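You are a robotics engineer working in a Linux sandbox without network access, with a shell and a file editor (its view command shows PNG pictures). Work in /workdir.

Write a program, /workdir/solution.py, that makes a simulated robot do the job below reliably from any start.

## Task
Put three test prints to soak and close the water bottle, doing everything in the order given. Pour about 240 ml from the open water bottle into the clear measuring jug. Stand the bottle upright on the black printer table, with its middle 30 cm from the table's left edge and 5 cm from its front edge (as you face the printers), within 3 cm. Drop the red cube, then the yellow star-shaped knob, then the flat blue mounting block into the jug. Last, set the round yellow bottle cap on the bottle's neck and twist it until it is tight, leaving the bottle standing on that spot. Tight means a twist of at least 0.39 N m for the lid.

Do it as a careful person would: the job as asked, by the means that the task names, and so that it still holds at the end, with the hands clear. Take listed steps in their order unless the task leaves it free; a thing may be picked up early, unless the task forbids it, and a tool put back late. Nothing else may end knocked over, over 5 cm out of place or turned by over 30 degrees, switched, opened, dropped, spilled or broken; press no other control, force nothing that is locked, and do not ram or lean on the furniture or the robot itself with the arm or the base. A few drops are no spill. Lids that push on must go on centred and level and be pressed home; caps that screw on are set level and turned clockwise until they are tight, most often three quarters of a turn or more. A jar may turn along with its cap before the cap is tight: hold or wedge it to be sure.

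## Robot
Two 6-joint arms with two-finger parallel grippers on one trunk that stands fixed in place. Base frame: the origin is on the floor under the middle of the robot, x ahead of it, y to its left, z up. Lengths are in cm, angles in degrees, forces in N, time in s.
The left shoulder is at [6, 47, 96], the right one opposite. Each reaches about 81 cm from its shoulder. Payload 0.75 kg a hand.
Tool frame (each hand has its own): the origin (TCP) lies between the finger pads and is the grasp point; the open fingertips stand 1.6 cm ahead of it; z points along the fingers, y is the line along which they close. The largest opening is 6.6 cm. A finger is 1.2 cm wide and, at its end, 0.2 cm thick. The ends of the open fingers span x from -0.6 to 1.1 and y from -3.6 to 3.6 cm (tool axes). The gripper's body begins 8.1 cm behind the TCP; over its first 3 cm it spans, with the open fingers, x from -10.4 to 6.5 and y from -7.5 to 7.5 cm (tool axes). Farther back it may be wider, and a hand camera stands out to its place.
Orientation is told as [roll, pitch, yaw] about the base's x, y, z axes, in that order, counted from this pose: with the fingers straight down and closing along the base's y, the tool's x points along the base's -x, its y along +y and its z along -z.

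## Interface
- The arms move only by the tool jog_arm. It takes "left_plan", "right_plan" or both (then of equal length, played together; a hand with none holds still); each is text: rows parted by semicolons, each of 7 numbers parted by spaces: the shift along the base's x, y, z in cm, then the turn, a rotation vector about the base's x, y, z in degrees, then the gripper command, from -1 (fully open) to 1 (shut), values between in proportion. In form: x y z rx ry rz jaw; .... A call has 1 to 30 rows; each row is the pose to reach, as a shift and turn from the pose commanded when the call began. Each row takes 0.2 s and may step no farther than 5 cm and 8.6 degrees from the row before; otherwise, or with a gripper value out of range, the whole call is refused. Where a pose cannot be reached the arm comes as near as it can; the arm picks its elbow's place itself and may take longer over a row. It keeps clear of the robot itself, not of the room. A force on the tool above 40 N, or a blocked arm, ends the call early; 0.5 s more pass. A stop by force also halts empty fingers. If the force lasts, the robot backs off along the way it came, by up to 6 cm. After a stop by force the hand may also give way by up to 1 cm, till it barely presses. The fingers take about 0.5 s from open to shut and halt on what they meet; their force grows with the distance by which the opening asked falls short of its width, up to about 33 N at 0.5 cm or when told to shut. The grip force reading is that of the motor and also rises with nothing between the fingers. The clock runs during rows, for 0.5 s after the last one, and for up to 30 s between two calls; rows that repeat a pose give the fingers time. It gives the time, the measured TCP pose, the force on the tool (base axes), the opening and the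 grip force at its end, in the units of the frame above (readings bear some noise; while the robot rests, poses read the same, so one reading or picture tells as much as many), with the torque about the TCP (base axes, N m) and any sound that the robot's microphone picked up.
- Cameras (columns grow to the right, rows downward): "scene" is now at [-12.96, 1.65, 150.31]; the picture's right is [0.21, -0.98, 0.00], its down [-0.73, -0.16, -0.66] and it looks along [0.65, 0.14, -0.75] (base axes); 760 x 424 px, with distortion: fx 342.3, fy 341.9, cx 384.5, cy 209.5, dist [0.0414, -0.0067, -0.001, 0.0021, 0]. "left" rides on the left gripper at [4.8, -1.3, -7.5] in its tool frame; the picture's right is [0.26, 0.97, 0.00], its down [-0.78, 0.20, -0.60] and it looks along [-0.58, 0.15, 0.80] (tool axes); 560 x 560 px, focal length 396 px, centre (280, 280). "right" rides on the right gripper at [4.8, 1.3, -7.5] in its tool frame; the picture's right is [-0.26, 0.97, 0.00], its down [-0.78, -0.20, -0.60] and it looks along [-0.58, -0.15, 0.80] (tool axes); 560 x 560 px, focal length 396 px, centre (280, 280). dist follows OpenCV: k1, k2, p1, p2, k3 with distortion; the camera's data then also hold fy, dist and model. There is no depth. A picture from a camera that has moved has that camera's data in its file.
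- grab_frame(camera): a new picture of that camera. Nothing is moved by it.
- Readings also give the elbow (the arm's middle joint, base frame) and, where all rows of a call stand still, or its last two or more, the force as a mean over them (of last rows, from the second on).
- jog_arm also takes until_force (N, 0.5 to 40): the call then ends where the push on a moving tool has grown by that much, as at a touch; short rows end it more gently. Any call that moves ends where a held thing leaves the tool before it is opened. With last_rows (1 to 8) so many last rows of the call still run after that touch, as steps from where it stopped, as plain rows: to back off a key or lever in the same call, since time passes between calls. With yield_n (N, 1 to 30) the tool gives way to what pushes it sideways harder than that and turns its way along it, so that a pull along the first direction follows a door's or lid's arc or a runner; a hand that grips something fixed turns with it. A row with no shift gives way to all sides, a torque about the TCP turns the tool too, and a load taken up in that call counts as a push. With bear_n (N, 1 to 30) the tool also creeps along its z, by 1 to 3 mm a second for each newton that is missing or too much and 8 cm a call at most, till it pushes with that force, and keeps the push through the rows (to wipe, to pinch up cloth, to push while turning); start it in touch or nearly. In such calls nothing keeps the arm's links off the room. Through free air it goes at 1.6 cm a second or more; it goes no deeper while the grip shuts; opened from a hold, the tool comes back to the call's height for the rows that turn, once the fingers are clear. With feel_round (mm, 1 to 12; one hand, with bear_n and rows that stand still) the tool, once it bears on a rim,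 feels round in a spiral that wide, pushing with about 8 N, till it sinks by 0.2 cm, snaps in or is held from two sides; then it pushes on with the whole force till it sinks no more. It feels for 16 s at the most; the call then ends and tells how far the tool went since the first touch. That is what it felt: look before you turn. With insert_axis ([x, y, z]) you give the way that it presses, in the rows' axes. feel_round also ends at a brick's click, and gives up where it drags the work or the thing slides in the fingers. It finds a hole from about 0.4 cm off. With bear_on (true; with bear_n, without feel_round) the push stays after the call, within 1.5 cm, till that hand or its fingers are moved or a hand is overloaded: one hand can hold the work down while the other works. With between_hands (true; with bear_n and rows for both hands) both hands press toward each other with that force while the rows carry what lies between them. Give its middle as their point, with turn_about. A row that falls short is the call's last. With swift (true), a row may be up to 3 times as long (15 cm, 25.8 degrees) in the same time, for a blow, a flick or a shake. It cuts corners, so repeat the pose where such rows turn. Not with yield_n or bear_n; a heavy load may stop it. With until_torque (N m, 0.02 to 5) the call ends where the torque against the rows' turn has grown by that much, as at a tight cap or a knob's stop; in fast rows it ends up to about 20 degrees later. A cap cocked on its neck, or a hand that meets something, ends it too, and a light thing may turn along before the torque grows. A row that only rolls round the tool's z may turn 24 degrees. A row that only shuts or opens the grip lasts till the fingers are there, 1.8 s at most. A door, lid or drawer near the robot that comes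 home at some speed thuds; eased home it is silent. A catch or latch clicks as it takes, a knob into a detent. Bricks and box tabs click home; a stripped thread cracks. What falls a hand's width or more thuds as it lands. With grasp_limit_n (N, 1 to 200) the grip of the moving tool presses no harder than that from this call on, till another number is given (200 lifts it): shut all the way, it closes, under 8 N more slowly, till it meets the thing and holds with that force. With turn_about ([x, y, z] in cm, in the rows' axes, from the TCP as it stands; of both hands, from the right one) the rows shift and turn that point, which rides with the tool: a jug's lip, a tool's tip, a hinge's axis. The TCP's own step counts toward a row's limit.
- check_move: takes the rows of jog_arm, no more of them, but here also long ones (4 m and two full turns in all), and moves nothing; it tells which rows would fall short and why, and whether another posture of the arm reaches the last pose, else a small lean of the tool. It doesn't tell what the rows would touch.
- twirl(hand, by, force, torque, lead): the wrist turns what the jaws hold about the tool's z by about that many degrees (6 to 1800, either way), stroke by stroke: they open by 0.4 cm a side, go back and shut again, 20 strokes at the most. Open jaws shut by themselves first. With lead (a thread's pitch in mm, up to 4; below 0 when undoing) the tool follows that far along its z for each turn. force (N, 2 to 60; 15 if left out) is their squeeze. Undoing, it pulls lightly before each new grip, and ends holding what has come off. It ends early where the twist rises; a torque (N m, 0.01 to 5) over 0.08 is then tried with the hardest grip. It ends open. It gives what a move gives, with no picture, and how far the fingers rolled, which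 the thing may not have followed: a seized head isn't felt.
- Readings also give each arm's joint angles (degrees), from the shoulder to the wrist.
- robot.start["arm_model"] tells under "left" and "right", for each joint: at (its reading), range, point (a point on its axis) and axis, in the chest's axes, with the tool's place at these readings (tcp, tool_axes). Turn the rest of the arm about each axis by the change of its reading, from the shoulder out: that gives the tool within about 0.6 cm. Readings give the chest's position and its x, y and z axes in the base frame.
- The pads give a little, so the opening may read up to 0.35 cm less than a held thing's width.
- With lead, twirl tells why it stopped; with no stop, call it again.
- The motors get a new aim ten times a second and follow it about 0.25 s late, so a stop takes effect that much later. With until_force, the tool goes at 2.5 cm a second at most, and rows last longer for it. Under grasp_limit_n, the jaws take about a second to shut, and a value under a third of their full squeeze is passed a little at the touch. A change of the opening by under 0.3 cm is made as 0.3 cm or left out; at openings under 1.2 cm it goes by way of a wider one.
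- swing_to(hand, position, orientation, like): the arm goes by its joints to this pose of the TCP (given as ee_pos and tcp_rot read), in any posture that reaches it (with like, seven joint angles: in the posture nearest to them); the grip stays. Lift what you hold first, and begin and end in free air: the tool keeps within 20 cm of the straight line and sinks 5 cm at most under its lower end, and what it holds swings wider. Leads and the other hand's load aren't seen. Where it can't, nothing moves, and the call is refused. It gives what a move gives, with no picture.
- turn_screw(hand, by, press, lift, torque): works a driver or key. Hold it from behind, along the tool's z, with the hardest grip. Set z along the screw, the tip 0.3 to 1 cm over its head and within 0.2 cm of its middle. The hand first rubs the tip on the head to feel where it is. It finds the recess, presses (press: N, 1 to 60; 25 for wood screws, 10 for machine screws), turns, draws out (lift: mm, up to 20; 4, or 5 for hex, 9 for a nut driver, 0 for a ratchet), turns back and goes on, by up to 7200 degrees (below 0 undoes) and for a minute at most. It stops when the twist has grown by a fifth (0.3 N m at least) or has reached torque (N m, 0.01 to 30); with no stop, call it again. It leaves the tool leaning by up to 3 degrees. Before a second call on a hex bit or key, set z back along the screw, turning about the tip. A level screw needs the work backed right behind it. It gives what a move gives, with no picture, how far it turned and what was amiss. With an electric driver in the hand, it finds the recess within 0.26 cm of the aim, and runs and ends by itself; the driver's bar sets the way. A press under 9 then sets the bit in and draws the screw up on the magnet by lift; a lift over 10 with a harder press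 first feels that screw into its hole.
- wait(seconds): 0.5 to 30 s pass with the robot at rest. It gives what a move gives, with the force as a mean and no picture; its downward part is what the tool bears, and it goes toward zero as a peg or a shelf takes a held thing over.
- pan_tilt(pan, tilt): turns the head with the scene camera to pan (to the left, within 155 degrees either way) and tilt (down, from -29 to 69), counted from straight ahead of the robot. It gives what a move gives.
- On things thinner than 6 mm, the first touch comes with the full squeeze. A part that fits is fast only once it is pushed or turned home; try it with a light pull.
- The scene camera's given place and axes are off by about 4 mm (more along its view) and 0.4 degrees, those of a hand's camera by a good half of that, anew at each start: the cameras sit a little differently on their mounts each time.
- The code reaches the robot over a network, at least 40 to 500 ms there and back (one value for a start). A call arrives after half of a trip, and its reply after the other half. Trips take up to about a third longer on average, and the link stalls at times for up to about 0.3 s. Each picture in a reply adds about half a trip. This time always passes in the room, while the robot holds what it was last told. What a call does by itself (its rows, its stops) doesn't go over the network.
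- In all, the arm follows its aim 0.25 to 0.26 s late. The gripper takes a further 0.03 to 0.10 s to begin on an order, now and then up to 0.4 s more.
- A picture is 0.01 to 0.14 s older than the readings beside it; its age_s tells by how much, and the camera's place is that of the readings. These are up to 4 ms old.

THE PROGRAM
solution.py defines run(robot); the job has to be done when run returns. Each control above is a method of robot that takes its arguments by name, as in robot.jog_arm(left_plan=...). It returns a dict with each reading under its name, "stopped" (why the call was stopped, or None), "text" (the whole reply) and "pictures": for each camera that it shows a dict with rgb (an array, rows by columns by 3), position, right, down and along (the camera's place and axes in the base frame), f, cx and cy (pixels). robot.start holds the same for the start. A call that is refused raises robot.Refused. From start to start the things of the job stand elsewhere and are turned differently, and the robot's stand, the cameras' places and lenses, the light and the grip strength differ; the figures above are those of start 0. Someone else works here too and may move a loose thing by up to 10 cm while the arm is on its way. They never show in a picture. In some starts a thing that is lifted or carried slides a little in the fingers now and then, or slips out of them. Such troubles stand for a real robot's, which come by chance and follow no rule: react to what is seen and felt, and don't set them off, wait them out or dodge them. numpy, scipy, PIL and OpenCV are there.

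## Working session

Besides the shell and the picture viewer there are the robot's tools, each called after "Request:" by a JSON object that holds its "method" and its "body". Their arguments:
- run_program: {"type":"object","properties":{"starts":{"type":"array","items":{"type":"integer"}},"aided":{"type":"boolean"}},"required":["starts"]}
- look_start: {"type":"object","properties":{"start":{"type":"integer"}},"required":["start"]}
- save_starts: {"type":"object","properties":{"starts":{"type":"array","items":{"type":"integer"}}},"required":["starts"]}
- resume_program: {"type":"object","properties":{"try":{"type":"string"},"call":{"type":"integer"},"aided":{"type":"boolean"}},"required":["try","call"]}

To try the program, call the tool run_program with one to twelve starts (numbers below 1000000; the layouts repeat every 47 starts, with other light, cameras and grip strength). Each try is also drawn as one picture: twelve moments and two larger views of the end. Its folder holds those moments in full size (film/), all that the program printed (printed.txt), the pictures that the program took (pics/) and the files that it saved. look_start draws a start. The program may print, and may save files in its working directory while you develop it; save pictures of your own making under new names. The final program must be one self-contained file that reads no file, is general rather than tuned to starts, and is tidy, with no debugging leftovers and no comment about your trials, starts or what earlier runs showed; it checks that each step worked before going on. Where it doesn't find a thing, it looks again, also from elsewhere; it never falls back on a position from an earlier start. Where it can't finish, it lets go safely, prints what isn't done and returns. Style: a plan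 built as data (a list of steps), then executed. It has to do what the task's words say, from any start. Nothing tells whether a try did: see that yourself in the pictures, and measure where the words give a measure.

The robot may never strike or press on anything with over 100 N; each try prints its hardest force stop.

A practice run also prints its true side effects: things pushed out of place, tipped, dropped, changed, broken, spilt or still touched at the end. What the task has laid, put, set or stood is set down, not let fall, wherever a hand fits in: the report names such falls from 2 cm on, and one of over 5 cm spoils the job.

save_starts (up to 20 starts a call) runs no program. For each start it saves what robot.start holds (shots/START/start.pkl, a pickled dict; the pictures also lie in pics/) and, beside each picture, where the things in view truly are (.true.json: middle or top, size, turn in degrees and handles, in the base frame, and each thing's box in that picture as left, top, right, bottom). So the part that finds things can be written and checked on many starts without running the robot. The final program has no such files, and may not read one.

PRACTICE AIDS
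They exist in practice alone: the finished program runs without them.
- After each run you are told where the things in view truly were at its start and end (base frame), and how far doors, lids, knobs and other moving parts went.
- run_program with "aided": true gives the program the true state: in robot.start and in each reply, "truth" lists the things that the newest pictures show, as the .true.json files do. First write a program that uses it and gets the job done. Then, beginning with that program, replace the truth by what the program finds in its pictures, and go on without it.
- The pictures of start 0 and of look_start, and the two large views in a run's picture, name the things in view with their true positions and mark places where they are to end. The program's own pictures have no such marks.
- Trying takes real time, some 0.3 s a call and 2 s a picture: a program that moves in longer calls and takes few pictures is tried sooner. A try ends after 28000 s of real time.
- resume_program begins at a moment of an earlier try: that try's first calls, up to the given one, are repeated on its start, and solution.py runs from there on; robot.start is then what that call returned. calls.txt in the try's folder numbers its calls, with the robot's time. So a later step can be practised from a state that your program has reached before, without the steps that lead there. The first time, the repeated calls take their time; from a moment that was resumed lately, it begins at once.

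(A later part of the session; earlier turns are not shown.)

```bash
cd /workdir; cat src/a_geom.py src/b_view.py src/c_arm.py
```

```text
import copy
from collections import namedtuple
from contextlib import suppress
from itertools import product

import cv2
import numpy as np
from scipy import ndimage, sparse
from scipy.optimize import brentq, least_squares
from scipy.sparse.csgraph import connected_components
from scipy.spatial.transform import Rotation

WATER = 240            # ml
BOTTLE_SPOT = 5, 30    # cm from the table's front edge and from its left edge
TIGHT = 0.39           # N m

HANDS = ("left", "right")
UP = np.array([0.0, 0.0, 1.0])
TOOL_DOWN = np.diag([-1.0, 1.0, -1.0])


def log(*words):
    pass


class Trouble(Exception):
    """A step could not be done."""


# ---------------------------------------------------------------- geometry (cm, degrees)

def turn(vector):
    return Rotation.from_rotvec(np.asarray(vector, float), degrees=True).as_matrix()


def turn_vector(matrix):
    return Rotation.from_matrix(matrix).as_rotvec(degrees=True)


def about(axis, angle):
    """Rotation matrices about the x (0), y (1) or z (2) axis, for one angle or many."""
    angle = np.radians(np.asarray(angle, float))
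    i, j = (axis + 1) % 3, (axis + 2) % 3
    matrix = np.zeros(angle.shape + (3, 3))
    matrix[..., axis, axis] = 1
    matrix[..., i, i] = matrix[..., j, j] = np.cos(angle)
    matrix[..., j, i] = np.sin(angle)
    matrix[..., i, j] = -np.sin(angle)
    return matrix


def tool_axes(heading, dip, roll=0.0):
    """Tool axes for fingers that point along a compass heading, dip degrees below level."""
    return about(2, heading) @ about(1, np.asarray(dip, float) - 90) @ TOOL_DOWN @ about(2, roll)


def level(heading):
    return about(2, heading)[..., 0]


def heading_of(vector):
    return np.degrees(np.arctan2(vector[..., 1], vector[..., 0]))


def norm(vector):
    return np.linalg.norm(vector, axis=-1)


def unit(vector):
    return vector / norm(vector)[..., None]


def wrap(angle, period=360.0):
    return (angle + period / 2) % period - period / 2


def grid(*choices):
    """All combinations of the choices, one array for each."""
    return [values.ravel() for values in np.meshgrid(*choices, indexing="ij")]


class Kinematics:
    """One arm: shoulder yaw and pitch, elbow, and a roll-pitch-roll wrist."""

    JOINTS = [0, 1, 3, 4, 5, 6]

    def __init__(self, start, hand):
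        model = start["arm_model"][hand]
        points = np.array(model["point"])[self.JOINTS]
        upper = points[2] - points[1]
        self.side = np.sign(model["axis"][0][2])
        self.shoulder = points[1] + np.round(start["chest position"], 1)
        self.upper, self.fore = norm(upper), norm(points[4] - points[2])
        self.hand = norm(np.array(model["tcp"]) - points[4])
        outward = upper @ level(self.side * model["at"][0])
        self.bend = np.degrees(np.arctan2(outward, upper[2])) - model["at"][1]
        self.limits = np.array(model["range"])[self.JOINTS]
        self.base = np.eye(3)

    def displaced(self, shift, lean):
        """The same arm with its base shifted, and leaning about x and y."""
        chain = copy.copy(self)
        chain.shoulder, chain.base = self.shoulder + shift, turn([*lean, 0])
        return chain

    def links(self, joints):
        """Elbow, wrist, forearm axes, TCP and tool axes."""
        q = np.moveaxis(np.asarray(joints, float), -1, 0)
        yaw = self.base @ about(2, self.side * q[0])
        elbow = self.shoulder + self.upper * (yaw @ about(1, q[1] + self.bend))[..., 2]
        forearm = yaw @ about(1, q[1] + q[2] - 90)
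        wrist = elbow + self.fore * forearm[..., 0]
        axes = forearm @ about(0, self.side * q[3]) @ about(1, q[4]) @ about(0, self.side * q[5]) @ about(1, 90)
        return elbow, wrist, forearm, wrist + self.hand * axes[..., 2], axes

    def forward(self, joints):
        return self.links(joints)[3:]

    def inverse(self, tcp, axes, bent):
        """Joint angles with the wrist bent down (1) or up (-1); NaN where out of reach."""
        reach = (tcp - self.hand * axes[..., 2] - self.shoulder) @ self.base
        span = norm(reach)
        with np.errstate(invalid="ignore"):
            lift = np.degrees(np.arccos((self.upper ** 2 + span ** 2 - self.fore ** 2) / (2 * self.upper * span)))
            drop = np.degrees(np.arccos((self.fore ** 2 + span ** 2 - self.upper ** 2) / (2 * self.fore * span)))
        rise, yaw = np.degrees(np.arcsin(reach[..., 2] / span)), heading_of(reach)
        pitch = 90 - rise - lift - self.bend
        forearm = self.base @ about(2, yaw) @ about(1, drop - rise)
        m = np.swapaxes(forearm, -1, -2) @ axes @ about(1, -90)
        wrist = np.degrees([np.arctan2(bent * m[..., 1, 0], -bent * m[..., 2, 0]),
                            bent * np.arccos(np.clip(m[..., 0, 0], -1, 1)),
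                            np.arctan2(bent * m[..., 0, 1], bent * m[..., 0, 2])])
        return np.stack([self.side * yaw, pitch, drop - rise + 90 - pitch,
                         self.side * wrist[0], wrist[1], self.side * wrist[2]], -1)

    def refine(self, tcp, axes, joints):
        """The joint angles near the given ones that put the tool at this pose."""
        def error(q):
            place, turned = self.forward(q)
            return np.r_[place - tcp, 0.1 * turn_vector(turned @ axes.T), 0.003 * (q - joints)]
        return least_squares(error, joints, method="lm").x
# ---------------------------------------------------------------- pictures and self-calibration

class View:
    """A picture with the place and axes of its camera."""

    def __init__(self, name, picture, joints=None, opening=0.0):
        self.name, self.rgb, self.joints, self.opening = name, picture["rgb"], joints, opening
        self.place = np.array(picture["position"], float)
        self.axes = Rotation.from_matrix(np.array([picture[k] for k in ("right", "down", "along")]).T).as_matrix()
        self.told = self.place, self.axes
        self.focal = np.array([picture["f"], picture.get("fy", picture["f"])])
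        self.centre = np.array([picture["cx"], picture["cy"]]) - 0.5
        self.distortion = np.array(picture.get("dist", np.zeros(5)), float)
        self.grey = cv2.cvtColor(self.rgb, cv2.COLOR_RGB2GRAY)
        self.clear = np.full(self.grey.shape, 255, np.uint8)
        self.features, self.maps = None, {}

    def project(self, points):
        local = (np.asarray(points, float) - self.place) @ self.axes
        depth = np.maximum(local[..., 2], 0.1)
        x, y = local[..., 0] / depth, local[..., 1] / depth
        if self.distortion.any():
            k1, k2, p1, p2, k3 = self.distortion
            r2 = np.minimum(x * x + y * y, 4.0)
            gain = 1 + r2 * (k1 + r2 * (k2 + r2 * k3))
            x, y = (x * gain + 2 * p1 * x * y + p2 * (r2 + 2 * x * x),
                    y * gain + 2 * p2 * x * y + p1 * (r2 + 2 * y * y))
        return np.stack([x, y], -1) * self.focal + self.centre

    def flat(self, pixels):
        """Pixels as undistorted coordinates at unit depth."""
        scaled = (np.asarray(pixels, float) - self.centre) / self.focal
        return cv2.undistortPoints(scaled.reshape(-1, 1, 2), np.eye(3), self.distortion).reshape(scaled.shape)

    def rays(self, pixels):
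        flat = self.flat(pixels)
        return unit(np.concatenate([flat, np.ones_like(flat[..., :1])], -1) @ self.axes.T)

    def at_height(self, pixels, height):
        rays = self.rays(pixels)
        return self.place + rays * ((height - self.place[2]) / np.minimum(rays[..., 2], -1e-3))[..., None]

    def sample(self, image, pixels):
        """Interpolated values of an image at these pixels; 0 outside it."""
        flat = np.clip(np.asarray(pixels, np.float32).reshape(-1, 2), -10, 5000)
        grid = np.concatenate([flat, np.zeros((-len(flat) % 512, 2), np.float32)]).reshape(-1, 512, 2)
        values = cv2.remap(image, grid, None, cv2.INTER_LINEAR).reshape((-1,) + image.shape[2:])
        return values[:len(flat)].reshape(np.shape(pixels)[:-1] + image.shape[2:])

    def sees(self, pixels):
        return self.sample(self.clear, pixels) == 255

    def cover(self, points, margin=4):
        """Marks the outline of these points as hidden."""
        ahead = points[(points - self.place) @ self.axes[:, 2] > 0.1]
        if len(ahead) > 2:
            hull = cv2.convexHull(np.clip(self.project(ahead), -3e4, 3e4).astype(np.int32))
            cv2.fillConvexPoly(self.clear, hull, 0)
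            cv2.polylines(self.clear, [hull], True, 0, 2 * margin)

    def cover_balls(self, centres, radii):
        depths = (centres - self.place) @ self.axes[:, 2]
        for pixel, size in zip(self.project(centres[depths > radii]), (radii / depths)[depths > radii]):
            cv2.circle(self.clear, np.clip(pixel, -3e4, 3e4).astype(int).tolist(), int(1.15 * size * self.focal[0]), 0, -1)

    def keypoints(self):
        """SIFT points found in the picture as redrawn from straight above, where level surfaces look alike."""
        if self.features is None:
            def ground(cells):
                return np.concatenate([cells * 0.1 + [20, -45], np.full(cells.shape[:-1] + (1,), 80.0)], -1)

            pixels = self.project(ground(np.stack(np.meshgrid(np.arange(620), np.arange(760)), -1)))
            above = self.sample(cv2.GaussianBlur(self.grey, (0, 0), 0.6), pixels)
            usable = cv2.erode(self.sees(pixels).astype(np.uint8), np.ones((9, 9)))
            sift = cv2.SIFT_create(2500, contrastThreshold=0.01, enable_precise_upscale=True)
            spots = {(p.pt, p.size, p.octave) for p in sift.detect(above, usable)}
            points, marks = sift.compute(above, [cv2.KeyPoint(*pt, size, 0, 0, octave) for pt, size, octave in sorted(spots)])
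            self.features = np.zeros((0, 2)), np.zeros((0, 128), np.float32)
            if len(points) > 8:
                self.features = (self.flat(self.project(ground(np.array([p.pt for p in points])))),
                                 np.sqrt(marks / np.maximum(marks.sum(1, keepdims=True), 1)))
        return self.features


def matches(first, second):
    """Index pairs of the keypoints that two views share."""
    (flat_a, marks_a), (flat_b, marks_b) = first.keypoints(), second.keypoints()
    if min(len(flat_a), len(flat_b)) < 20:
        return []
    likeness = marks_a @ marks_b.T
    a, b = np.arange(len(flat_a)), likeness.argmax(1)
    best, mutual = likeness[a, b], likeness.argmax(0)[b] == a
    likeness[a, b] = 0
    keep = mutual & (1 - best < 0.7 * (1 - likeness.max(1)))
    a, b = a[keep], b[keep]
    if len(a) < 20:
        return []
    _, agree = cv2.findEssentialMat(flat_a[a], flat_b[b], np.eye(3), cv2.USAC_MAGSAC, 0.999, 1.2 / first.focal[0])
    if agree is None or np.count_nonzero(agree) < 20:
        return []
    return list(zip(a[agree[:, 0] > 0], b[agree[:, 0] > 0]))


def sightings(views):
    """For each sighting of a point seen in several views: view number, point number, coordinates."""
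    first = np.cumsum([0] + [len(view.keypoints()[0]) for view in views])
    links = np.array([(first[i] + a, first[j] + b) for i in range(len(views)) for j in range(i)
                      for a, b in matches(views[i], views[j])]).reshape(-1, 2)
    graph = sparse.coo_matrix((np.ones(len(links)), links.T), shape=(first[-1], first[-1]))
    point = connected_components(graph, directed=False)[1]
    view = np.repeat(np.arange(len(views)), np.diff(first))
    count = np.bincount(point)
    distinct = np.bincount(np.unique(point * len(views) + view) // len(views))
    keep = ((count > 1) & (count == distinct))[point]
    flat = np.concatenate([v.keypoints()[0] for v in views])
    return view[keep], np.unique(point[keep], return_inverse=True)[1], flat[keep]


def summed(index, values, count):
    total = np.zeros((count,) + values.shape[1:])
    np.add.at(total, index, values)
    return total


def block_matrix(rows, columns, blocks, shape):
    i, j = np.indices(blocks.shape[1:])
    i, j = rows[:, None, None] * blocks.shape[1] + i, columns[:, None, None] * blocks.shape[2] + j
    return sparse.csr_matrix((blocks.ravel(), (i.ravel(), j.ravel())), shape=shape)


def table_points(points):
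    """Which of the points lie on the table top: the most crowded level plane near the front."""
    near = (points[:, 0] > 20) & (points[:, 0] < 48) & (np.abs(points[:, 1]) < 35) & (np.abs(points[:, 2] - 72) < 10)
    if near.sum() < 30:
        raise Trouble("the table top is not seen")
    heights = points[near, 2]
    top = heights[np.argmax((np.abs(heights - heights[:, None]) < 0.3).sum(1))]
    basis, plane = np.c_[points[:, :2], np.ones(len(points))], np.array([0, 0, top])
    for band in (0.6, 0.3, 0.2, 0.15):
        on = np.abs(basis @ plane - points[:, 2]) < band
        plane = np.linalg.lstsq(basis[on & near], points[on & near, 2], rcond=None)[0]
    return on & (points[:, 0] > 20) & (points[:, 0] < 70)


def adjust_bundle(views, model_pose, spread):
    """Fits the errors of joints and camera mounts, and the views' poses, to the points they share.

    The table top is taken to be level. Returns the errors, the table's points, and how many
    sightings fit in each view."""
    cam, pt, flat = sightings(views)
    if len(pt) < 200:
        raise Trouble("the pictures share too few points")
    cams, pts, errors = len(views), pt.max() + 1, np.zeros(len(spread))
    slack = np.tile(np.repeat([0.03, np.radians(0.04)], 3), cams)
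    for view in views:
        view.place, view.axes = model_pose(view, errors)

    def off_model(trial):
        poses = [model_pose(view, trial) for view in views]
        return np.concatenate([np.r_[view.place - place, np.radians(turn_vector(view.axes @ axes.T))]
                               for view, (place, axes) in zip(views, poses)]) / slack

    on_table = np.zeros(pts, bool)
    for noise in (40, 30, 20, 12, 8, 5, 3, 2, 1.5, 1, 0.8, 0.7, 0.6, 0.6, 0.6, 0.6):
        place, axes = np.array([v.place for v in views])[cam], np.array([v.axes for v in views])[cam]
        if noise > 1:
            ray = unit(np.einsum("nij,nj->ni", axes, np.c_[flat, np.ones(len(flat))]))
            across = np.eye(3) * 1.0001 - ray[:, :, None] * ray[:, None]
            target = across @ (place + 50 * ray)[..., None]
            points = np.linalg.solve(summed(pt, across, pts), summed(pt, target, pts))[..., 0]
        if noise == 0.7:
            on_table = table_points(points) & (np.bincount(pt) > 2)
        sight = points[pt] - place
        local = np.einsum("nji,nj->ni", axes, sight)
        depth = np.maximum(local[:, 2:], 3)
        miss = 400 * (local[:, :2] / depth - flat)
        weight = ((local[:, 2] > 3) / (noise ** 2 + (miss ** 2).sum(1)))[:, None, None]
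        by_point = (400 / depth)[..., None] * (axes[:, :, :2] - axes[:, :, 2:] * (local[:, :2] / depth)[:, None]).mT
        by_camera = np.concatenate([-by_point, np.cross(by_point, sight[:, None])], 2)
        level_weight = on_table / 0.06 ** 2
        lift = points[:, 2] - points[:, 2] @ on_table / max(on_table.sum(), 1)
        point_normal = summed(pt, weight * by_point.mT @ by_point, pts) + 1e-3 * np.eye(3)
        point_normal[:, 2, 2] += level_weight
        point_pull = summed(pt, weight * by_point.mT @ miss[..., None], pts).ravel() + np.outer(level_weight * lift, UP).ravel()
        inverse = block_matrix(np.arange(pts), np.arange(pts), np.linalg.inv(point_normal), (3 * pts, 3 * pts))

        # The unknowns besides the points: the views' poses, the table's height, the errors.
        shared = sparse.vstack([block_matrix(cam, pt, weight * by_camera.mT @ by_point, (6 * cams, 3 * pts)),
                                sparse.csr_matrix(-np.outer(level_weight, UP).reshape(1, -1))])
        own = sparse.block_diag([block_matrix(cam, cam, weight * by_camera.mT @ by_camera, (6 * cams, 6 * cams)),
                                 [[level_weight.sum() + 1e-6]]])
        own_pull = np.r_[summed(cam, weight * by_camera.mT @ miss[..., None], cams).ravel(), -level_weight @ lift]
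        off, split = off_model(errors), 6 * cams + 1
        by_error = np.array([off_model(errors + 0.01 * e) - off for e in np.eye(len(errors))]).T / 0.01
        tie = np.c_[np.diag(1 / slack), np.zeros(6 * cams), by_error]
        normal, pull = tie.T @ tie, tie.T @ off
        normal[:split, :split] += (own - shared @ inverse @ shared.T).toarray()
        normal[split:, split:] += np.diag(spread ** -2.0)
        pull += np.r_[own_pull - shared @ (inverse @ point_pull), errors / spread ** 2]
        step = -np.linalg.solve(normal, pull)
        errors = errors + step[split:]
        points = points - (inverse @ (point_pull + shared.T @ step[:split])).reshape(-1, 3)
        for view, change in zip(views, step[:6 * cams].reshape(-1, 6)):
            view.place, view.axes = view.place + change[:3], turn(np.degrees(change[3:])) @ view.axes
    return errors, points[on_table], np.bincount(cam, norm(miss) < 1.2, cams)
# ---------------------------------------------------------------- the arms

MAX_OPENING = 6.6
STRAIGHT_WRIST = 14.0
STRAIGHT_ELBOW, FOLDED_ELBOW = 20.0, 155.0
OVER_SHOULDER = 8.0
FRICTION_BAND = np.array([0.25, 1.8, 0.65, 0.5, 0.6, 0.4])
# How far off an arm may be: six joints, the camera's place and axes, the base's place and lean.
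ERROR_SPREAD = np.array([1.0, 0.7, 0.7, 3.0, 3.0, 3.0] + [0.2] * 3 + [0.2] * 3 + [0.6, 0.3, 0.1, 0.25, 0.25])
SCENE_SPREAD = np.array([0.5] * 3 + [0.4] * 3)


def finger_outline(side, opening):
    """Corners of one finger in the tool frame."""
    return np.array([[x, side * (opening / 2 + y), z] for z, xs, ys in (
        (1.6, (-0.6, 0.6), (0, 0.3)), (-4.0, (-1.6, 2.0), (0, 3.0)), (-6.0, (-2.0, 2.4), (0, 4.0)))
        for x in xs for y in ys])


class Arm:
    """One arm with its hand camera. Joint angles and poses are the true ones unless called read."""

    def __init__(self, robot, name):
        self.robot, self.name = robot, name
        self.chain = self.nominal = Kinematics(robot.start, name)
        self.errors = np.zeros(len(ERROR_SPREAD))
        self.mount, self.window, self.held = None, None, None
        self.jaw, self.sense = -1.0, np.zeros(6)
        self.note(robot.start)
        self.command = self.read.copy()

    def note(self, reply):
        """Takes over the readings of a reply."""
        name = self.name
        axes = Rotation.from_euler("xyz", reply[name + "_tcp_rot"], degrees=True).as_matrix() @ TOOL_DOWN
        rough = np.array(reply[name + "_joint angles"])[Kinematics.JOINTS]
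        self.read = self.nominal.refine(np.array(reply[name + "_ee_pos"]), axes, rough)
        self.opening, self.time = reply[name + "_width"], reply["time_s"]
        self.force, self.torque = np.array(reply[name + "_contact_force"]), np.array(reply[name + "_wrist_torque"])
        return reply

    @property
    def joints(self):
        return self.read + self.errors[:6]

    @property
    def pose(self):
        return self.chain.forward(self.joints)

    @property
    def load(self):
        """Balls (x, y, z, radius) in the tool frame that enclose what the hand holds."""
        return self.held.balls() if self.held else np.zeros((0, 4))

    def learn_mount(self, start):
        model, view = start["arm_model"][self.name], View(self.name, start["pictures"][self.name])
        axes = Rotation.from_matrix(np.array(model["tool_axes"]).T).as_matrix()
        self.mount = axes.T @ (view.place - start[self.name + "_ee_pos"]), axes.T @ view.axes
        self.window = view
        view.place, view.axes = self.mount
        for side in (-1, 1):
            view.cover(finger_outline(side, MAX_OPENING), 12)

    def camera_pose(self, read, errors):
        tcp, axes = self.nominal.displaced(errors[12:15], errors[15:]).forward(read + errors[:6])
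        return tcp + axes @ (self.mount[0] + errors[6:9]), axes @ turn(errors[9:12]) @ self.mount[1]

    def correct(self, errors):
        self.errors, self.chain = errors, self.nominal.displaced(errors[12:15], errors[15:])

    def view_of(self, picture):
        view = View(self.name, picture, opening=self.opening)
        axes = view.axes @ self.mount[1].T
        tcp = view.place - axes @ self.mount[0]
        view.joints = self.nominal.refine(tcp, axes, self.read)
        for side in (-1, 1):
            view.cover(tcp + finger_outline(side, self.opening) @ axes.T, 12)
        view.place, view.axes = self.camera_pose(view.joints, self.errors)
        return view

    def look(self):
        return self.view_of(self.robot.grab_frame(camera=self.name)["pictures"][self.name])

    def look_at_fingers(self):
        """A view whose camera is placed in the tool frame."""
        view = self.look()
        view.place, view.axes = self.mount[0] + self.errors[6:9], turn(self.errors[9:12]) @ self.mount[1]
        return view

    def rest(self, seconds=0.5):
        return self.note(self.robot.wait(seconds=seconds))

    def jog(self, commands, **options):
        """Plays these commanded joint angles as rows. Returns whether a touch that was asked for ended the move."""
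        commands = np.vstack([self.command, commands])
        parts = np.ceil(self.row_cost(commands, 4.6, 8.2) + 1e-9).astype(int)
        commands = np.vstack([np.linspace(a, b, n + 1)[1:] for a, b, n in zip(commands, commands[1:], parts)])
        while len(commands):
            tcp, axes = self.nominal.forward(self.command)
            count = min(30, np.searchsorted(np.cumsum(self.row_cost(np.vstack([self.command, commands]), 99, 170)), 1))
            places, turns = self.nominal.forward(commands[:count])
            rows = np.c_[places - tcp, turn_vector(turns @ axes.T), np.full(count, self.jaw)]
            plan = ";".join(" ".join(f"{value:.3f}" for value in row) for row in rows)
            reply = self.note(self.robot.jog_arm(**{self.name + "_plan": plan}, **options))
            self.command, commands = commands[count - 1], commands[count:]
            if self.was_stopped(reply, "until_force" in options or "until_torque" in options):
                return True
        return False

    def was_stopped(self, reply, feeling=False):
        if not reply["stopped"] and np.abs(self.command - self.read).max() < 10:
            return False
        self.command, self.sense = self.read.copy(), np.zeros(6)
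        if not (feeling and reply["stopped"]):
            raise Trouble(f"the {self.name} arm stopped: {reply['stopped'] or 'it fell short'}")
        return True

    def row_cost(self, path, speed, spin):
        """How many rows each step of a path takes at speed cm and spin degrees a row."""
        tcp, axes = self.chain.forward(path)
        return np.maximum(norm(np.diff(tcp, axis=0)) / speed, norm(turn_vector(axes[1:] @ axes[:-1].mT)) / spin)

    def swing(self, joints):
        """Goes to a posture by the joints, which also takes the wrist through its straight position."""
        command = self.compensated([joints])[0]
        tcp, axes = self.nominal.forward(command)
        angles = Rotation.from_matrix(axes @ TOOL_DOWN.T).as_euler("xyz", degrees=True)
        reply = self.note(self.robot.swing_to(hand=self.name, position=tcp.tolist(), orientation=angles.tolist(),
                                              like=np.insert(command, 2, 0).tolist()))
        self.command = command
        self.was_stopped(reply)

    def compensated(self, path, share=1.0):
        """Commands that make the joints follow a path in spite of their sag and a share of their friction."""
        lead, at, commands = np.clip(self.command - self.read, -5, 5), self.joints, []
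        for joints in path:
            moves = np.abs(joints - at) > 0.1
            sense = np.where(moves, np.sign(joints - at), self.sense)
            lead = lead + share * (sense - self.sense) * FRICTION_BAND / 2
            self.sense, at = sense, np.where(moves, joints, at)
            commands.append(joints - self.errors[:6] + lead)
        return np.clip(commands, *self.chain.limits.T)

    def paced(self, path, speed, spin):
        """The path at one posture a row, easing in and out, at most speed cm and spin degrees a row."""
        path = np.vstack([self.joints, path])
        cost = np.maximum(self.row_cost(path, speed, spin), np.abs(np.diff(path, axis=0)).max(1) / 9)
        along = np.r_[0, np.cumsum(cost + 1e-6)]
        count = int(np.ceil(along[-1] + min(along[-1], 2)))
        pace = np.minimum(1, (np.minimum(np.arange(count), np.arange(count)[::-1]) + 1) / 3)
        return np.array([np.interp(np.cumsum(pace) / pace.sum() * along[-1], along, q) for q in path.T]).T

    def follow(self, path, speed=3.0, spin=6.0, **options):
        """Moves through a dense list of postures, at one speed or one for each."""
        speed = np.broadcast_to(speed, len(path))
        straight = np.flatnonzero(np.abs(np.array(path)[:-1, 4]) < STRAIGHT_WRIST)
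        if not len(straight):
            return self.jog(self.compensated(self.paced(path, speed, spin)), **options)
        first = straight[0]
        last = first + np.count_nonzero(straight - np.arange(len(straight)) == first)
        if first:
            self.follow(path[:first], speed[:first], spin)
        self.swing(path[last])
        return last + 1 < len(path) and self.follow(path[last + 1:], speed[last + 1:], spin, **options)

    def settle(self, joints, within=0.15, tries=6):
        """Nudges the arm until the TCP is this near to where the posture puts it; its height counts half."""
        tcp, axes = self.chain.forward(joints)
        for _ in range(tries):
            place, turned = self.pose
            if norm((place - tcp) * [1, 1, 0.5]) < within and norm(turn_vector(turned @ axes.T)) < 8 * within:
                break
            self.jog(np.repeat(self.compensated([joints], np.array([0.5, 1, 0.5, 0.4, 0.4, 0.4])), 3, 0))

    def grip(self, opening, force=None):
        self.jaw = 1 - 2 * opening / MAX_OPENING
        return self.jog([self.command] * 4, **({"grasp_limit_n": force} if force else {}))

    def line(self, tcp, axes, start=None):
        """Postures along the straight way to a pose; None where the joints cannot go that way."""
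        start = self.joints if start is None else start
        place, turned = self.chain.forward(start)
        spin = turn_vector(axes @ turned.T)
        share = np.linspace(0, 1, int(max(norm(tcp - place) / 0.7, norm(spin) / 2)) + 2)[1:, None]
        return self.track(place + share * (tcp - place), turn(share * spin) @ turned, start)

    def track(self, places, turns, start):
        """Postures for a dense list of poses that begins near a posture; None if there are none."""
        path = self.chain.inverse(places, turns, np.sign(start[4]))
        steps = np.abs(np.diff(np.vstack([start, path]), axis=0))
        return path if self.workable(path).all() and steps.max() < 15 else None

    def regular(self, joints):
        """Whether the elbow is neither stretched nor folded, and the wrist is not over the shoulder."""
        outward = (self.chain.links(joints)[1] - self.chain.shoulder) * level(self.chain.side * joints[..., 0])
        return (joints[..., 2] > STRAIGHT_ELBOW) & (joints[..., 2] < FOLDED_ELBOW) & (outward.sum(-1) > OVER_SHOULDER)

    def workable(self, joints, margin=5.0):
        """Whether postures keep a margin from the joints' ends and from where the arm is singular."""
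        low, high = self.chain.limits.T + [[0, 0, STRAIGHT_ELBOW, 0, 0, 0], [0, 0, FOLDED_ELBOW - 180, 0, 0, 0]]
        return (((joints > low + margin) & (joints < high - margin)).all(-1) & self.regular(joints)
                & (np.abs(joints[..., 4]) > STRAIGHT_WRIST + margin / 2))

    @property
    def bent(self):
        return np.sign(self.joints[4])

    def reach(self, tcp, axes, speed=2.0, spin=5.0, within=None, **options):
        """Moves the tool along a straight line. Returns whether a touch that was asked for ended the move."""
        path = self.line(tcp, axes)
        if path is None:
            raise Trouble(f"the {self.name} arm cannot go straight to {np.round(tcp)}")
        stopped = self.follow(path, speed, spin, **options)
        if within and not stopped:
            self.rest()
            self.settle(path[-1], within)
        return stopped

    def roll(self, angle, spin, **options):
        """Turns the last joint alone, by spin degrees a row. Returns whether a stop that was asked for ended it."""
        step = np.array([0, 0, 0, 0, 0, self.chain.side * angle])
        self.sense[5] = np.sign(step[5])
        return self.jog(self.command + np.linspace(0, 1, int(abs(angle) / spin) + 2)[1:, None] * step, **options)


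def between(first, last, step):
    """Postures evenly spaced between two, the last one included."""
    return np.linspace(first, last, int(np.abs(last - first).max() / step) + 2)[1:]


def calibrate(arms, views):
    """Finds the errors of the arms and cameras. Returns points of the table top."""
    size = len(ERROR_SPREAD)
    share = {"left": slice(0, size), "right": slice(size, 2 * size), "scene": slice(2 * size, None)}

    def model_pose(view, errors):
        own = errors[share[view.name]]
        if view.name == "scene":
            place, axes = view.told
            return place + axes @ own[:3], axes @ turn(own[3:])
        return arms[view.name].camera_pose(view.joints, own)

    errors, points, support = adjust_bundle(views, model_pose, np.r_[ERROR_SPREAD, ERROR_SPREAD, SCENE_SPREAD])
    for name in HANDS:
        arms[name].correct(errors[share[name]])
    log("support", support.astype(int), errors[:6], errors[size:size + 6])
    return points
```

```bash
cd /workdir; cat src/d_room.py src/e_find.py src/f_gauge.py
```

```text
# ---------------------------------------------------------------- keeping clear

# Balls (x, y, z, radius) in the tool frame that enclose the shut fingers, and the rest of the hand.
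FINGER_BALLS = np.array([(x, side * y, z, r) for side in (-1, 1) for x, y, z, r in (
    (-0.35, 0.15, 1.3, 0.3), (0.35, 0.15, 1.3, 0.3), (-0.4, 0.35, 0.3, 0.45), (0.4, 0.35, 0.3, 0.45),
    (-0.5, 0.7, -1.0, 0.7), (0.6, 0.7, -1.0, 0.7), (-0.6, 1.1, -2.6, 1.1), (0.8, 1.1, -2.6, 1.1),
    (-0.6, 1.6, -4.6, 1.6), (1.0, 1.6, -4.6, 1.6), (0.0, 2.0, -6.8, 2.3))])
HAND_BALLS = np.array([(x, y, -9.6, 1.9) for x in (-1.6, 1.6) for y in (-5.8, -3, 0, 3, 5.8)]
                      + [(4.8, -1.3, -8.5, 2.0), (4.8, 1.3, -8.5, 2.0), (-8.2, 0, -11.5, 3.3), (-4, 0, -13, 2.5),
                         (0, 0, -13.5, 3.8), (0, 0, -17, 3.5), (0, 0, -20, 3.5)])


def arm_balls(arm, joints, opening):
    """Centres and radii of balls that enclose the load, fingers, hand and forearm, for one posture or many."""
    elbow, wrist, _, tcp, axes = arm.chain.links(joints)
    balls = np.vstack([arm.load, FINGER_BALLS, HAND_BALLS])
    spread = np.r_[np.zeros(len(arm.load)), np.sign(FINGER_BALLS[:, 1]) / 2, np.zeros(len(HAND_BALLS))]
    local = balls[:, :3] + np.multiply.outer(opening, np.outer(spread, [0, 1, 0]))
    share = np.linspace(0, 1, 6)[:-1, None]
    centres = [tcp[..., None, :] + local @ axes.mT, elbow[..., None, :] + share * (wrist - elbow)[..., None, :]]
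    return np.concatenate(centres, -2), np.r_[balls[:, 3], np.full(len(share), 4.0)]


class Box:
    def __init__(self, low, high, origin=np.zeros(3), heading=0.0):
        low, high = np.array(low, float), np.array(high, float)
        self.axes, self.half = about(2, heading), (high - low) / 2
        self.middle = origin + self.axes @ (high + low) / 2

    def distance(self, points):
        beyond = np.abs((points - self.middle) @ self.axes) - self.half
        return norm(np.maximum(beyond, 0)) + np.minimum(beyond.max(-1), 0)


class Round:
    """An upright body of revolution; its profile lists (height, radius) from the foot up."""

    def __init__(self, foot, profile, hollow=False):
        self.foot, self.profile, self.hollow = foot, np.array(profile, float), hollow

    def distance(self, points):
        height = points[..., 2] - self.foot[2]
        aside = norm(points[..., :2] - self.foot[:2]) - np.interp(height, *self.profile.T)
        aside, above = np.abs(aside) if self.hollow else aside, height - self.profile[-1, 0]
        return np.where(above > 0, np.hypot(above, np.maximum(aside, 0)), np.maximum(aside, above))


class Balls:
    def __init__(self, centres, radii):
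        self.centres, self.radii = centres, radii

    def distance(self, points):
        squares = (points ** 2).sum(-1)[..., None] + (self.centres ** 2).sum(-1) - 2 * points @ self.centres.T
        return (np.sqrt(np.maximum(squares, 0)) - self.radii).min(-1)


def clearance(arm, joints, obstacles, opening, handled=()):
    """Least distance from the arm to the obstacles. The fingers and their load may touch what is handled."""
    centres, radii = arm_balls(arm, joints, opening)
    bodies_from = [(body, 0) for body in obstacles] + [(body, len(arm.load) + len(FINGER_BALLS)) for body in handled]
    return np.min([(body.distance(centres[..., first:, :]) - radii[first:]).min(-1) for body, first in bodies_from], 0)


def free_way(arm, goal, obstacles, margin=2.0):
    """Postures from the present one to the goal that keep clear of the obstacles; two random trees find detours."""
    ends, chance = np.array([arm.joints, goal]), np.random.default_rng(int(arm.time))
    room_at_ends = clearance(arm, ends, obstacles, arm.opening) - 0.2

    def clear(first, last):
        path = between(first, last, 1.0)
        needed = np.minimum(margin, (room_at_ends + 0.04 * np.abs(path[:, None] - ends).max(-1)).min(1))
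        needed[np.abs(path[:, 4]) < STRAIGHT_WRIST] = 2.5 * margin
        return arm.regular(path[np.abs(path - ends[0]).max(1) > 5]).all() and all(
            (clearance(arm, path[::step], obstacles, arm.opening) > needed[::step]).all() for step in (8, 1))

    def nearest(tree, joints):
        return tree[norm((np.array([branch[-1] for branch in tree]) - joints) * [3, 3, 2, 1, 1, 0.5]).argmin()]

    stops, trees = list(ends) if clear(*ends) else None, ([[ends[0]]], [[ends[1]]])
    for count in range(0 if stops else 4000):
        grown, other = trees[count % 2], trees[1 - count % 2]
        aim = ends[0] + chance.uniform() * (ends[1] - ends[0]) + chance.normal(size=6) * min(15 + count / 20, 50)
        branch = nearest(grown, aim - [0, 10, 10, 0, 0, 0])
        step = np.clip(aim - [0, 10, 10, 0, 0, 0], *(arm.chain.limits + [6, -6]).T) - branch[-1]
        stop = branch[-1] + step * min(1, chance.uniform(5, 40) / np.abs(step).max())
        if clear(branch[-1], stop):
            grown.append(branch + [stop])
            if clear(stop, nearest(other, stop)[-1]):
                stops = (grown[-1] + nearest(other, stop)[::-1])[::1 - 2 * (count % 2)]
                break
    if not stops:
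        raise Trouble(f"no free way for the {arm.name} arm")
    path, at = [], 0
    while at < len(stops) - 1:
        last = next(i for i in range(len(stops) - 1, at, -1) if i == at + 1 or clear(stops[at], stops[i]))
        path, at = path + list(between(stops[at], stops[last], 2.0)), last


BOTTLE_PROFILE = [(0, 3.2), (13.5, 3.2), (19, 1.4), (19.4, 1.65), (21.3, 1.65)]
JUG_HEIGHT = 14.5


def bodies(name, foot, heading):
    """The obstacles that a thing makes."""
    if name == "bottle":
        return [Round(foot, BOTTLE_PROFILE)]
    if name == "jug":
        return [Round(foot, [(0, 4.95), (JUG_HEIGHT + 0.1, 5.95)], hollow=True),
                Box((5.5, -0.9, 3), (10.3, 0.9, 13.6), foot, heading), Box((-7.2, -1.5, 11.5), (-5.6, 1.5, 14.6), foot, heading)]
    if name == "cube":
        return [Box((-1.5, -1.5, 0), (1.5, 1.5, 3), foot, heading)]
    if name == "mount":
        return [Box((-2.5, -2, 0), (2.5, 2, 1.2), foot, heading), Round(foot, [(0, 0.9), (2.7, 0.9)])]
    if name == "knob":
        return [Round(foot, [(0, 2.4), (1.3, 2.4), (1.4, 0.9), (2.6, 0.9)])]
    return [Round(foot, [(0, 1.6), (1.3, 1.6)])]


class Room:
    """The furniture around the table's front left corner, and where each thing was last seen."""

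    FURNITURE = [((21.3, -33.5, 0), (70, -6, 9.6)), ((20, -21.5, 0), (22, -12.5, 7)),  # small printer: bed, belt housing
                 ((18, -20.2, 0), (22, -15.5, 6.8)),                                  # its belt knob and cable
                 ((24, -48, 0), (70, -33, 8)), ((36, -200, 0), (70, 2, 70)),          # its display; both gantries
                 ((0, -200, 0), (70, -57.5, 9.6)), ((27, -70, 0), (70, -52, 40)),     # large printer: bed, upright
                 ((14, 14, -76), (80, 90, 2)), ((22, 22, 0), (80, 90, 30)),           # cart with the spool dryer
                 ((1.4, -41.2, 0), (8.8, -36.4, 2)), ((5.3, -51.3, 0), (13.3, -41.3, 2.7))]  # other prints
    PLATFORM = Box((-60, -100, 0), (17.5, 100, 83.5))

    def __init__(self, corner, heading):
        self.corner, self.heading, self.things = corner, heading, {}
        self.table = Box((0, -200, -76), (100, 0, 0), corner, heading)
        self.furniture = [self.PLATFORM] + [Box(*box, corner, heading) for box in self.FURNITURE]

    def spot(self, from_front, from_left):
        return self.corner + np.multiply.outer(from_front, level(self.heading)) + np.multiply.outer(from_left, level(self.heading - 90))

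    def bodies(self, names):
        return [body for name in names for body in ([self.table] if name == "table" else bodies(name, *self.things[name]))]

    def obstacles(self, *without):
        return self.furniture + self.bodies(name for name in ["table", *self.things] if name not in without)
# ---------------------------------------------------------------- finding things

def ramp(values, zero, one):
    return np.clip((values - zero) / (one - zero), 0, 1)


def evidence(view, kind):
    """How much each pixel looks like this kind of surface, from 0 to 1."""
    if kind not in view.maps:
        red, green, blue = np.moveaxis(np.log(cv2.GaussianBlur(view.rgb.astype(np.float32), (0, 0), 0.7) + 6), -1, 0)
        if kind == "red":
            found = ramp(red - green, 0.25, 0.55) * ramp(green - blue, 0.5, 0.3)
        elif kind == "blue":
            found = ramp(blue - red, 0.0, 0.5)
        elif kind == "yellow":
            found = ramp(green - blue, 0.28, 0.65) * ramp(red - green, -0.14, -0.04) * ramp(red - green, 0.6, 0.4)
        elif kind == "pale yellow":
            found = np.maximum(evidence(view, "yellow"), 0.9 * ramp(np.exp(np.minimum(red, green)), 150, 240))
        elif kind == "label":
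            found = np.maximum(ramp(green, 4.8, 5.3), ramp(green - np.maximum(red, blue), 0.15, 0.4) * ramp(green, 4.0, 4.5))
        else:
            disc = cv2.getStructuringElement(cv2.MORPH_ELLIPSE, (9, 9))
            found = ramp(cv2.morphologyEx(green, cv2.MORPH_TOPHAT, disc), 0, 0.25)
        view.maps[kind] = found.astype(np.float32)
    return view.maps[kind]


def rectangle(length, width):
    def radius(angle):
        return 0.5 / np.maximum(np.abs(np.cos(np.radians(angle))) / length, np.abs(np.sin(np.radians(angle))) / width)
    return radius


def lobed(middle, lobe, count):
    return lambda angle: middle + lobe * np.cos(np.radians(count * angle))


def circle(radius):
    return lambda angle: np.full(np.shape(angle), radius)


def spouted(radius, spout):
    return lambda angle: radius + spout / (1 + (wrap(angle - 180) / 19) ** 2) ** 1.5


class Prism:
    """An upright part of a thing between two heights, with one kind of surface."""

    def __init__(self, kind, radius, low, high):
        self.kind, self.radius, self.low, self.high = kind, radius, low, high

    def probes(self, view, foot, heading, step):
        """Pairs of points just inside and just outside the edge that this view would see."""
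        angle = np.arange(0, 360, 7.5)
        inward = np.array([1, 0, -1])[:, None, None] * UP - level(angle + heading)
        edge = (foot + self.radius(angle)[:, None] * level(angle + heading)
                + np.linspace(self.low, self.high, 3)[:, None, None] * UP)
        if self.kind == "line":
            return np.vstack([edge[1], edge[1]]), np.vstack([edge[1] + 0.6 * inward[1], edge[1] - 0.6 * inward[1]])
        inward[..., 2] *= min(1, (self.high - self.low) / (2 * step))
        inner, outer = (edge + step * inward).reshape(-1, 3), (edge - step * inward).reshape(-1, 3)
        sight = (outer - view.place)[:, None]
        nearest = ((foot - view.place)[:2] @ sight[..., :2].mT) / norm(sight[..., :2]) ** 2
        ray = view.place - foot + sight * (nearest + np.linspace(-3, 3, 41) / norm(sight[..., :2]))[..., None]
        rise = (foot[2] + np.linspace(self.low, self.high, 9) - view.place[2]) / (sight[..., 2] + 1e-9)
        ray = np.concatenate([ray, view.place - foot + sight * rise[..., None]], 1)
        hit = (np.abs(ray[..., 2] - (self.low + self.high) / 2) < (self.high - self.low) / 2 + 1e-6) & (
            norm(ray[..., :2]) < self.radius(heading_of(ray) - heading))
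        return inner[~hit.any(1)], outer[~hit.any(1)]

    def contrast(self, view, foot, heading, step, shifts):
        """For each shift of the thing: the contrast across its edge, and how much of the edge is seen."""
        inner, outer = (view.project(points + shifts[:, None]) for points in self.probes(view, foot, heading, step))
        if not inner.size:
            return np.zeros((2, len(shifts)))
        seen, image = view.sees(inner) & view.sees(outer), evidence(view, self.kind)
        return np.array([((view.sample(image, inner) - view.sample(image, outer)) * seen).mean(1), seen.mean(1)])

    def share_seen(self, view, foot):
        rim = foot + self.high * UP + self.radius(0.0) * level(np.arange(0, 360, 30))
        return view.sees(view.project(rim)).mean()

    def guesses(self, views, region, height, count):
        """The likeliest places in a region (lowest and highest x, y), by a rough look."""
        cells = np.stack(np.meshgrid(*(np.arange(a, b, 0.25) for a, b in zip(*region)), [height], indexing="ij"), -1)[:, :, 0]
        radii = self.radius(np.arange(360.0))
        away = norm(np.indices((65, 65)).T - 32) * 0.25
        inside, around = away < radii.min(), np.abs(away - radii.max() - 0.8) < 0.3
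        if self.kind == "line":
            inside, around = np.abs(away - radii.min()) < 0.2, np.abs(np.abs(away - radii.min()) - 0.8) < 0.2
        total, seen = 0, 0.2 * len(views)
        for view in views:
            pixels = view.project(cells + UP * (self.low + self.high) / 2)
            visible = view.sees(pixels)
            total, seen = total + view.sample(evidence(view, self.kind), pixels) * visible, seen + visible
        kernel = inside / inside.sum() - around / around.sum()
        score = cv2.filter2D(total / seen, -1, kernel, borderType=cv2.BORDER_CONSTANT)
        peaks = score == ndimage.maximum_filter(score, 9)
        return cells[peaks][np.argsort(-score[peaks])[:count]]


Found = namedtuple("Found", "foot heading quality")


class Outline:
    """The parts by which a thing is known, and the turn after which it looks the same (0: round)."""

    def __init__(self, parts, symmetry=0):
        self.parts, self.symmetry = parts, symmetry

    def fit(self, views, foot, steps=(0.3, 0.15, 0.07)):
        """The place and heading near a guess that fit the pictures best, and how well (0 to 1)."""
        pairs = [(part, view) for part in self.parts for view in views if part.share_seen(view, foot)]
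        headings = np.arange(0, max(self.symmetry, 1), 15.0)
        heading, quality = 0.0, 0.0
        for step in steps if pairs else ():
            shifts = step * np.stack(np.meshgrid(np.arange(-3, 4), np.arange(-3, 4), [0]), -1).reshape(-1, 3)
            total, seen = np.sum([[part.contrast(view, foot, h, step, shifts) for h in headings]
                                  for part, view in pairs], 0).swapaxes(0, 1)
            score = total / np.maximum(seen, len(self.parts) * (0.5 + 0.2 * len(views)))
            weight = np.maximum(score - score.max() + 0.03 * abs(score.max()) + 1e-9, 0)
            best = headings[score.max(1).argmax()]
            heading = best + weight.sum(1) @ wrap(headings - best, self.symmetry or 360) / weight.sum()
            foot, quality = foot + weight.sum(0) @ shifts / weight.sum(), max(quality, score.max())
            headings = heading + (np.arange(-2, 3) * 15 * step if self.symmetry else np.zeros(1))
        return Found(foot, heading, quality)

    def search(self, views, region, height):
        rough = [self.fit(views, foot, (0.3,)) for foot in self.parts[0].guesses(views, region, height, 4)]
        return self.fit(views, max(rough, key=lambda found: found.quality).foot)


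OUTLINES = {
    "bottle": Outline([Prism("yellow", circle(1.6), 19.55, 19.9), Prism("label", circle(3.25), 5.5, 11.05)]),
    "jug": Outline([Prism("line", spouted(5.85, 1.18), 14.47, 14.47)], 360),
    "cube": Outline([Prism("red", rectangle(3, 3), 0, 3)], 90),
    "knob": Outline([Prism("pale yellow", lobed(2.18, 0.27, 6), 0.1, 1.2)], 60),
    "mount": Outline([Prism("blue", rectangle(5, 4.05), 0.05, 1.2)], 180),
    "cap": Outline([Prism("pale yellow", circle(1.61), 0, 1.15)]),
}

PRINTS = {"cube": "red", "knob": "yellow", "mount": "blue"}
RECOGNISED = {"bottle": 0.2, "jug": 0.2, "cube": 0.35, "knob": 0.35, "mount": 0.35, "cap": 0.35}


def floats(name, views, jug):
    """Whether most views agree that something of this print's colour is in the jug."""
    heading, radius, height = grid(np.arange(0, 360, 10), np.arange(0.5, 4.6, 0.5), np.arange(1, 7, 0.5))
    points = jug + radius[:, None] * level(heading) + height[:, None] * UP
    shown = np.ma.stack([np.ma.array(view.sample(evidence(view, PRINTS[name]), view.project(points)),
                                     mask=~view.sees(view.project(points))) for view in views])
    log("floats", name, (shown.filled(0) > 0.6).mean(1), np.mean(np.ma.median(shown, 0).filled(0) > 0.3))
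    return np.mean(np.ma.median(shown, 0).filled(0) > 0.3) > 0.02


def tableness(views, points):
    """High where points lie on the bare table top, which is light and looks alike from all sides."""
    shades = []
    for view in views:
        pixels = view.project(points)
        shades.append(np.ma.array(np.log(view.sample(view.rgb, pixels)[..., 0] + 6.0), mask=~view.sees(pixels)))
    shades = np.ma.stack(shades)
    return np.ma.median(shades, 0) - shades.std(0)


def find_corner(views, height):
    """The table's front left corner and its heading."""
    def edge(origin, inward, offsets, span):
        points = origin + offsets[:, None, None] * level(inward) + span[:, None] * level(inward + 90)
        fading = np.exp(-np.arange(20) / 5)
        profile = np.ma.median(tableness(views, points), 1)
        steps = np.convolve(profile.filled(profile.max()), np.r_[fading[::-1], -fading] / fading.sum(), "valid")
        return steps.max(), origin + offsets[steps.argmax() + 20] * level(inward), inward

    fronts = [edge(np.array([0, -9, height]), heading, np.arange(17, 46, 0.1), np.arange(-19, 19, 0.5))
              for heading in range(-6, 7, 2)]
    front, middle, heading = max(fronts, key=lambda found: found[0] - 0.02 * abs(found[2]))
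    side, corner, _ = edge(middle, heading - 90, np.arange(-46, -12, 0.1), np.arange(1, 22, 0.25))
    if min(front, side) < 0.15:
        raise Trouble("the table's edges are not seen")
    return corner, float(heading)
# ---------------------------------------------------------------- measuring

# What the bottle can hold (ml) at a tilt (degrees).
TILTS = np.arange(70, 104, 2)
KEPT = np.array([474, 463, 448, 428, 401, 364, 321, 275, 228, 182, 136, 94, 57, 28, 13, 5, 0])


def jug_bore(height):
    return 4.74 + 0.07 * height


def water_in_jug(empty, view, foot):
    """Millilitres in the jug: the picture differs from the empty one up to the far edge of the water."""
    heights = np.arange(-0.6, 6, 0.025)
    wall = level(heading_of(foot - view.place) + np.arange(-60, 61, 1.5))
    wall = foot + jug_bore(heights)[:, None, None] * wall + heights[:, None, None] * UP
    before, after = (v.sample(np.log(cv2.GaussianBlur(v.rgb.astype(np.float32), (0, 0), 0.8) + 10), v.project(wall))
                     for v in (empty, view))
    after -= np.median((after - before)[heights > 4.5], (0, 1))
    change = np.maximum(after - ndimage.maximum_filter(before, (9, 3, 1)), ndimage.minimum_filter(before, (9, 3, 1)) - after)
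    change = ramp(change.max(-1), 0.02, 0.08)[:, view.sees(view.project(wall)).all(0)]
    fading = np.exp(-np.arange(30) / 20)
    steps = np.convolve(change.mean(1), np.r_[-fading[::-1], fading] / fading.sum(), "valid")
    if not steps.max() > 0.2:
        return 0.0
    depth = max(heights[steps.argmax() + 30] - 0.4, 0)
    return np.pi * jug_bore(0.35 + depth / 2) ** 2 * depth


class Held:
    """A thing between the fingers, with its foot and its upright axis in the tool frame."""

    RADII = {"cube": 2.4, "knob": 2.6, "mount": 3.2, "cap": 1.7}

    def __init__(self, name, arm, foot):
        tcp, self.axes = arm.pose
        self.name, self.foot, self.upward = name, self.axes.T @ (foot - tcp) * [1, 0, 1], self.axes.T @ UP

    def balls(self):
        return np.array([[*(self.foot + 1.2 * self.upward), self.RADII[self.name]]])


def detail(view, blur):
    """The picture's edges and print at one scale, without its shading."""
    red = np.log(view.rgb[..., 0].astype(np.float32) + 10)
    return np.tanh((cv2.GaussianBlur(red, (0, 0), blur) - cv2.GaussianBlur(red, (0, 0), 2 * blur)) / 0.1)


class HeldBottle(Held):
    """Follows the bottle's place in the fingers by its label."""

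    def __init__(self, arm, foot):
        super().__init__("bottle", arm, foot)
        self.first, self.picture = (self.foot, self.upward), arm.look_at_fingers()
        angle, height = grid(np.arange(-48, 49, 2), np.arange(5.5, 11.2, 0.07))
        facing = unit(np.cross(self.upward, np.cross(self.picture.place - self.foot, self.upward)))
        self.label = self.foot + height[:, None] * self.upward + 3.2 * turn(angle[:, None] * self.upward) @ facing

    @property
    def mouth(self):
        return self.foot + BOTTLE_PROFILE[-1][0] * self.upward

    def balls(self):
        heights = np.array([1.6, 4, 6.5, 9, 11.5, 13.5, 15.5, 17.5, 19.3, 20.4])
        return np.c_[self.foot + heights[:, None] * self.upward, np.interp(heights, *np.array(BOTTLE_PROFILE).T) + 0.1]

    def tilt(self, axes):
        return np.degrees(np.arccos(min((axes @ self.upward)[2], 1)))

    def upright(self, heading):
        """Tool axes with which the bottle stands upright."""
        ahead = unit(UP - self.upward[2] * self.upward)
        return about(2, heading) @ np.array([ahead, np.cross(self.upward, ahead), self.upward])

    def update(self, view):
        """Tries slides along the pads and turns between them, ever finer. Returns whether the label was recognised."""
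        pivot, best = self.label.mean(0), np.zeros(3)
        rough = np.transpose(grid(np.arange(-2, 2.1, 0.1), np.arange(-0.8, 0.9, 0.2), np.arange(-21, 22, 3)))
        fine = np.transpose(grid(np.arange(-0.09, 0.1, 0.03), np.arange(-0.15, 0.16, 0.05), np.arange(-3, 3.1, 1)))
        for blur, changes in ((3, rough), (3, fine), (2, fine), (1.5, fine / 2), (1.5, fine / 4)):
            pattern = view.sample(detail(self.picture, blur), self.picture.project(self.label))
            marked = np.argsort(-np.abs(pattern))[:1600:2]
            trials = best + changes
            turns, shifts = about(1, trials[:, 2]), pivot + trials[:, :1] * [1, 0, 0] + trials[:, 1:2] * UP
            seen = view.sample(detail(view, blur), view.project((self.label[marked] - pivot) @ turns.mT + shifts[:, None]))
            likeness = unit(seen + 1e-6) @ unit(pattern[marked])
            at = np.argmax(likeness - 0.02 * norm(trials / [1, 0.3, 8]))
            best = trials[at]
        log("slid", best, likeness[at])
        if likeness[at] > 0.35:
            self.foot, self.upward = turns[at] @ (self.first[0] - pivot) + shifts[at], turns[at] @ self.first[1]
        return likeness[at] > 0.35
```

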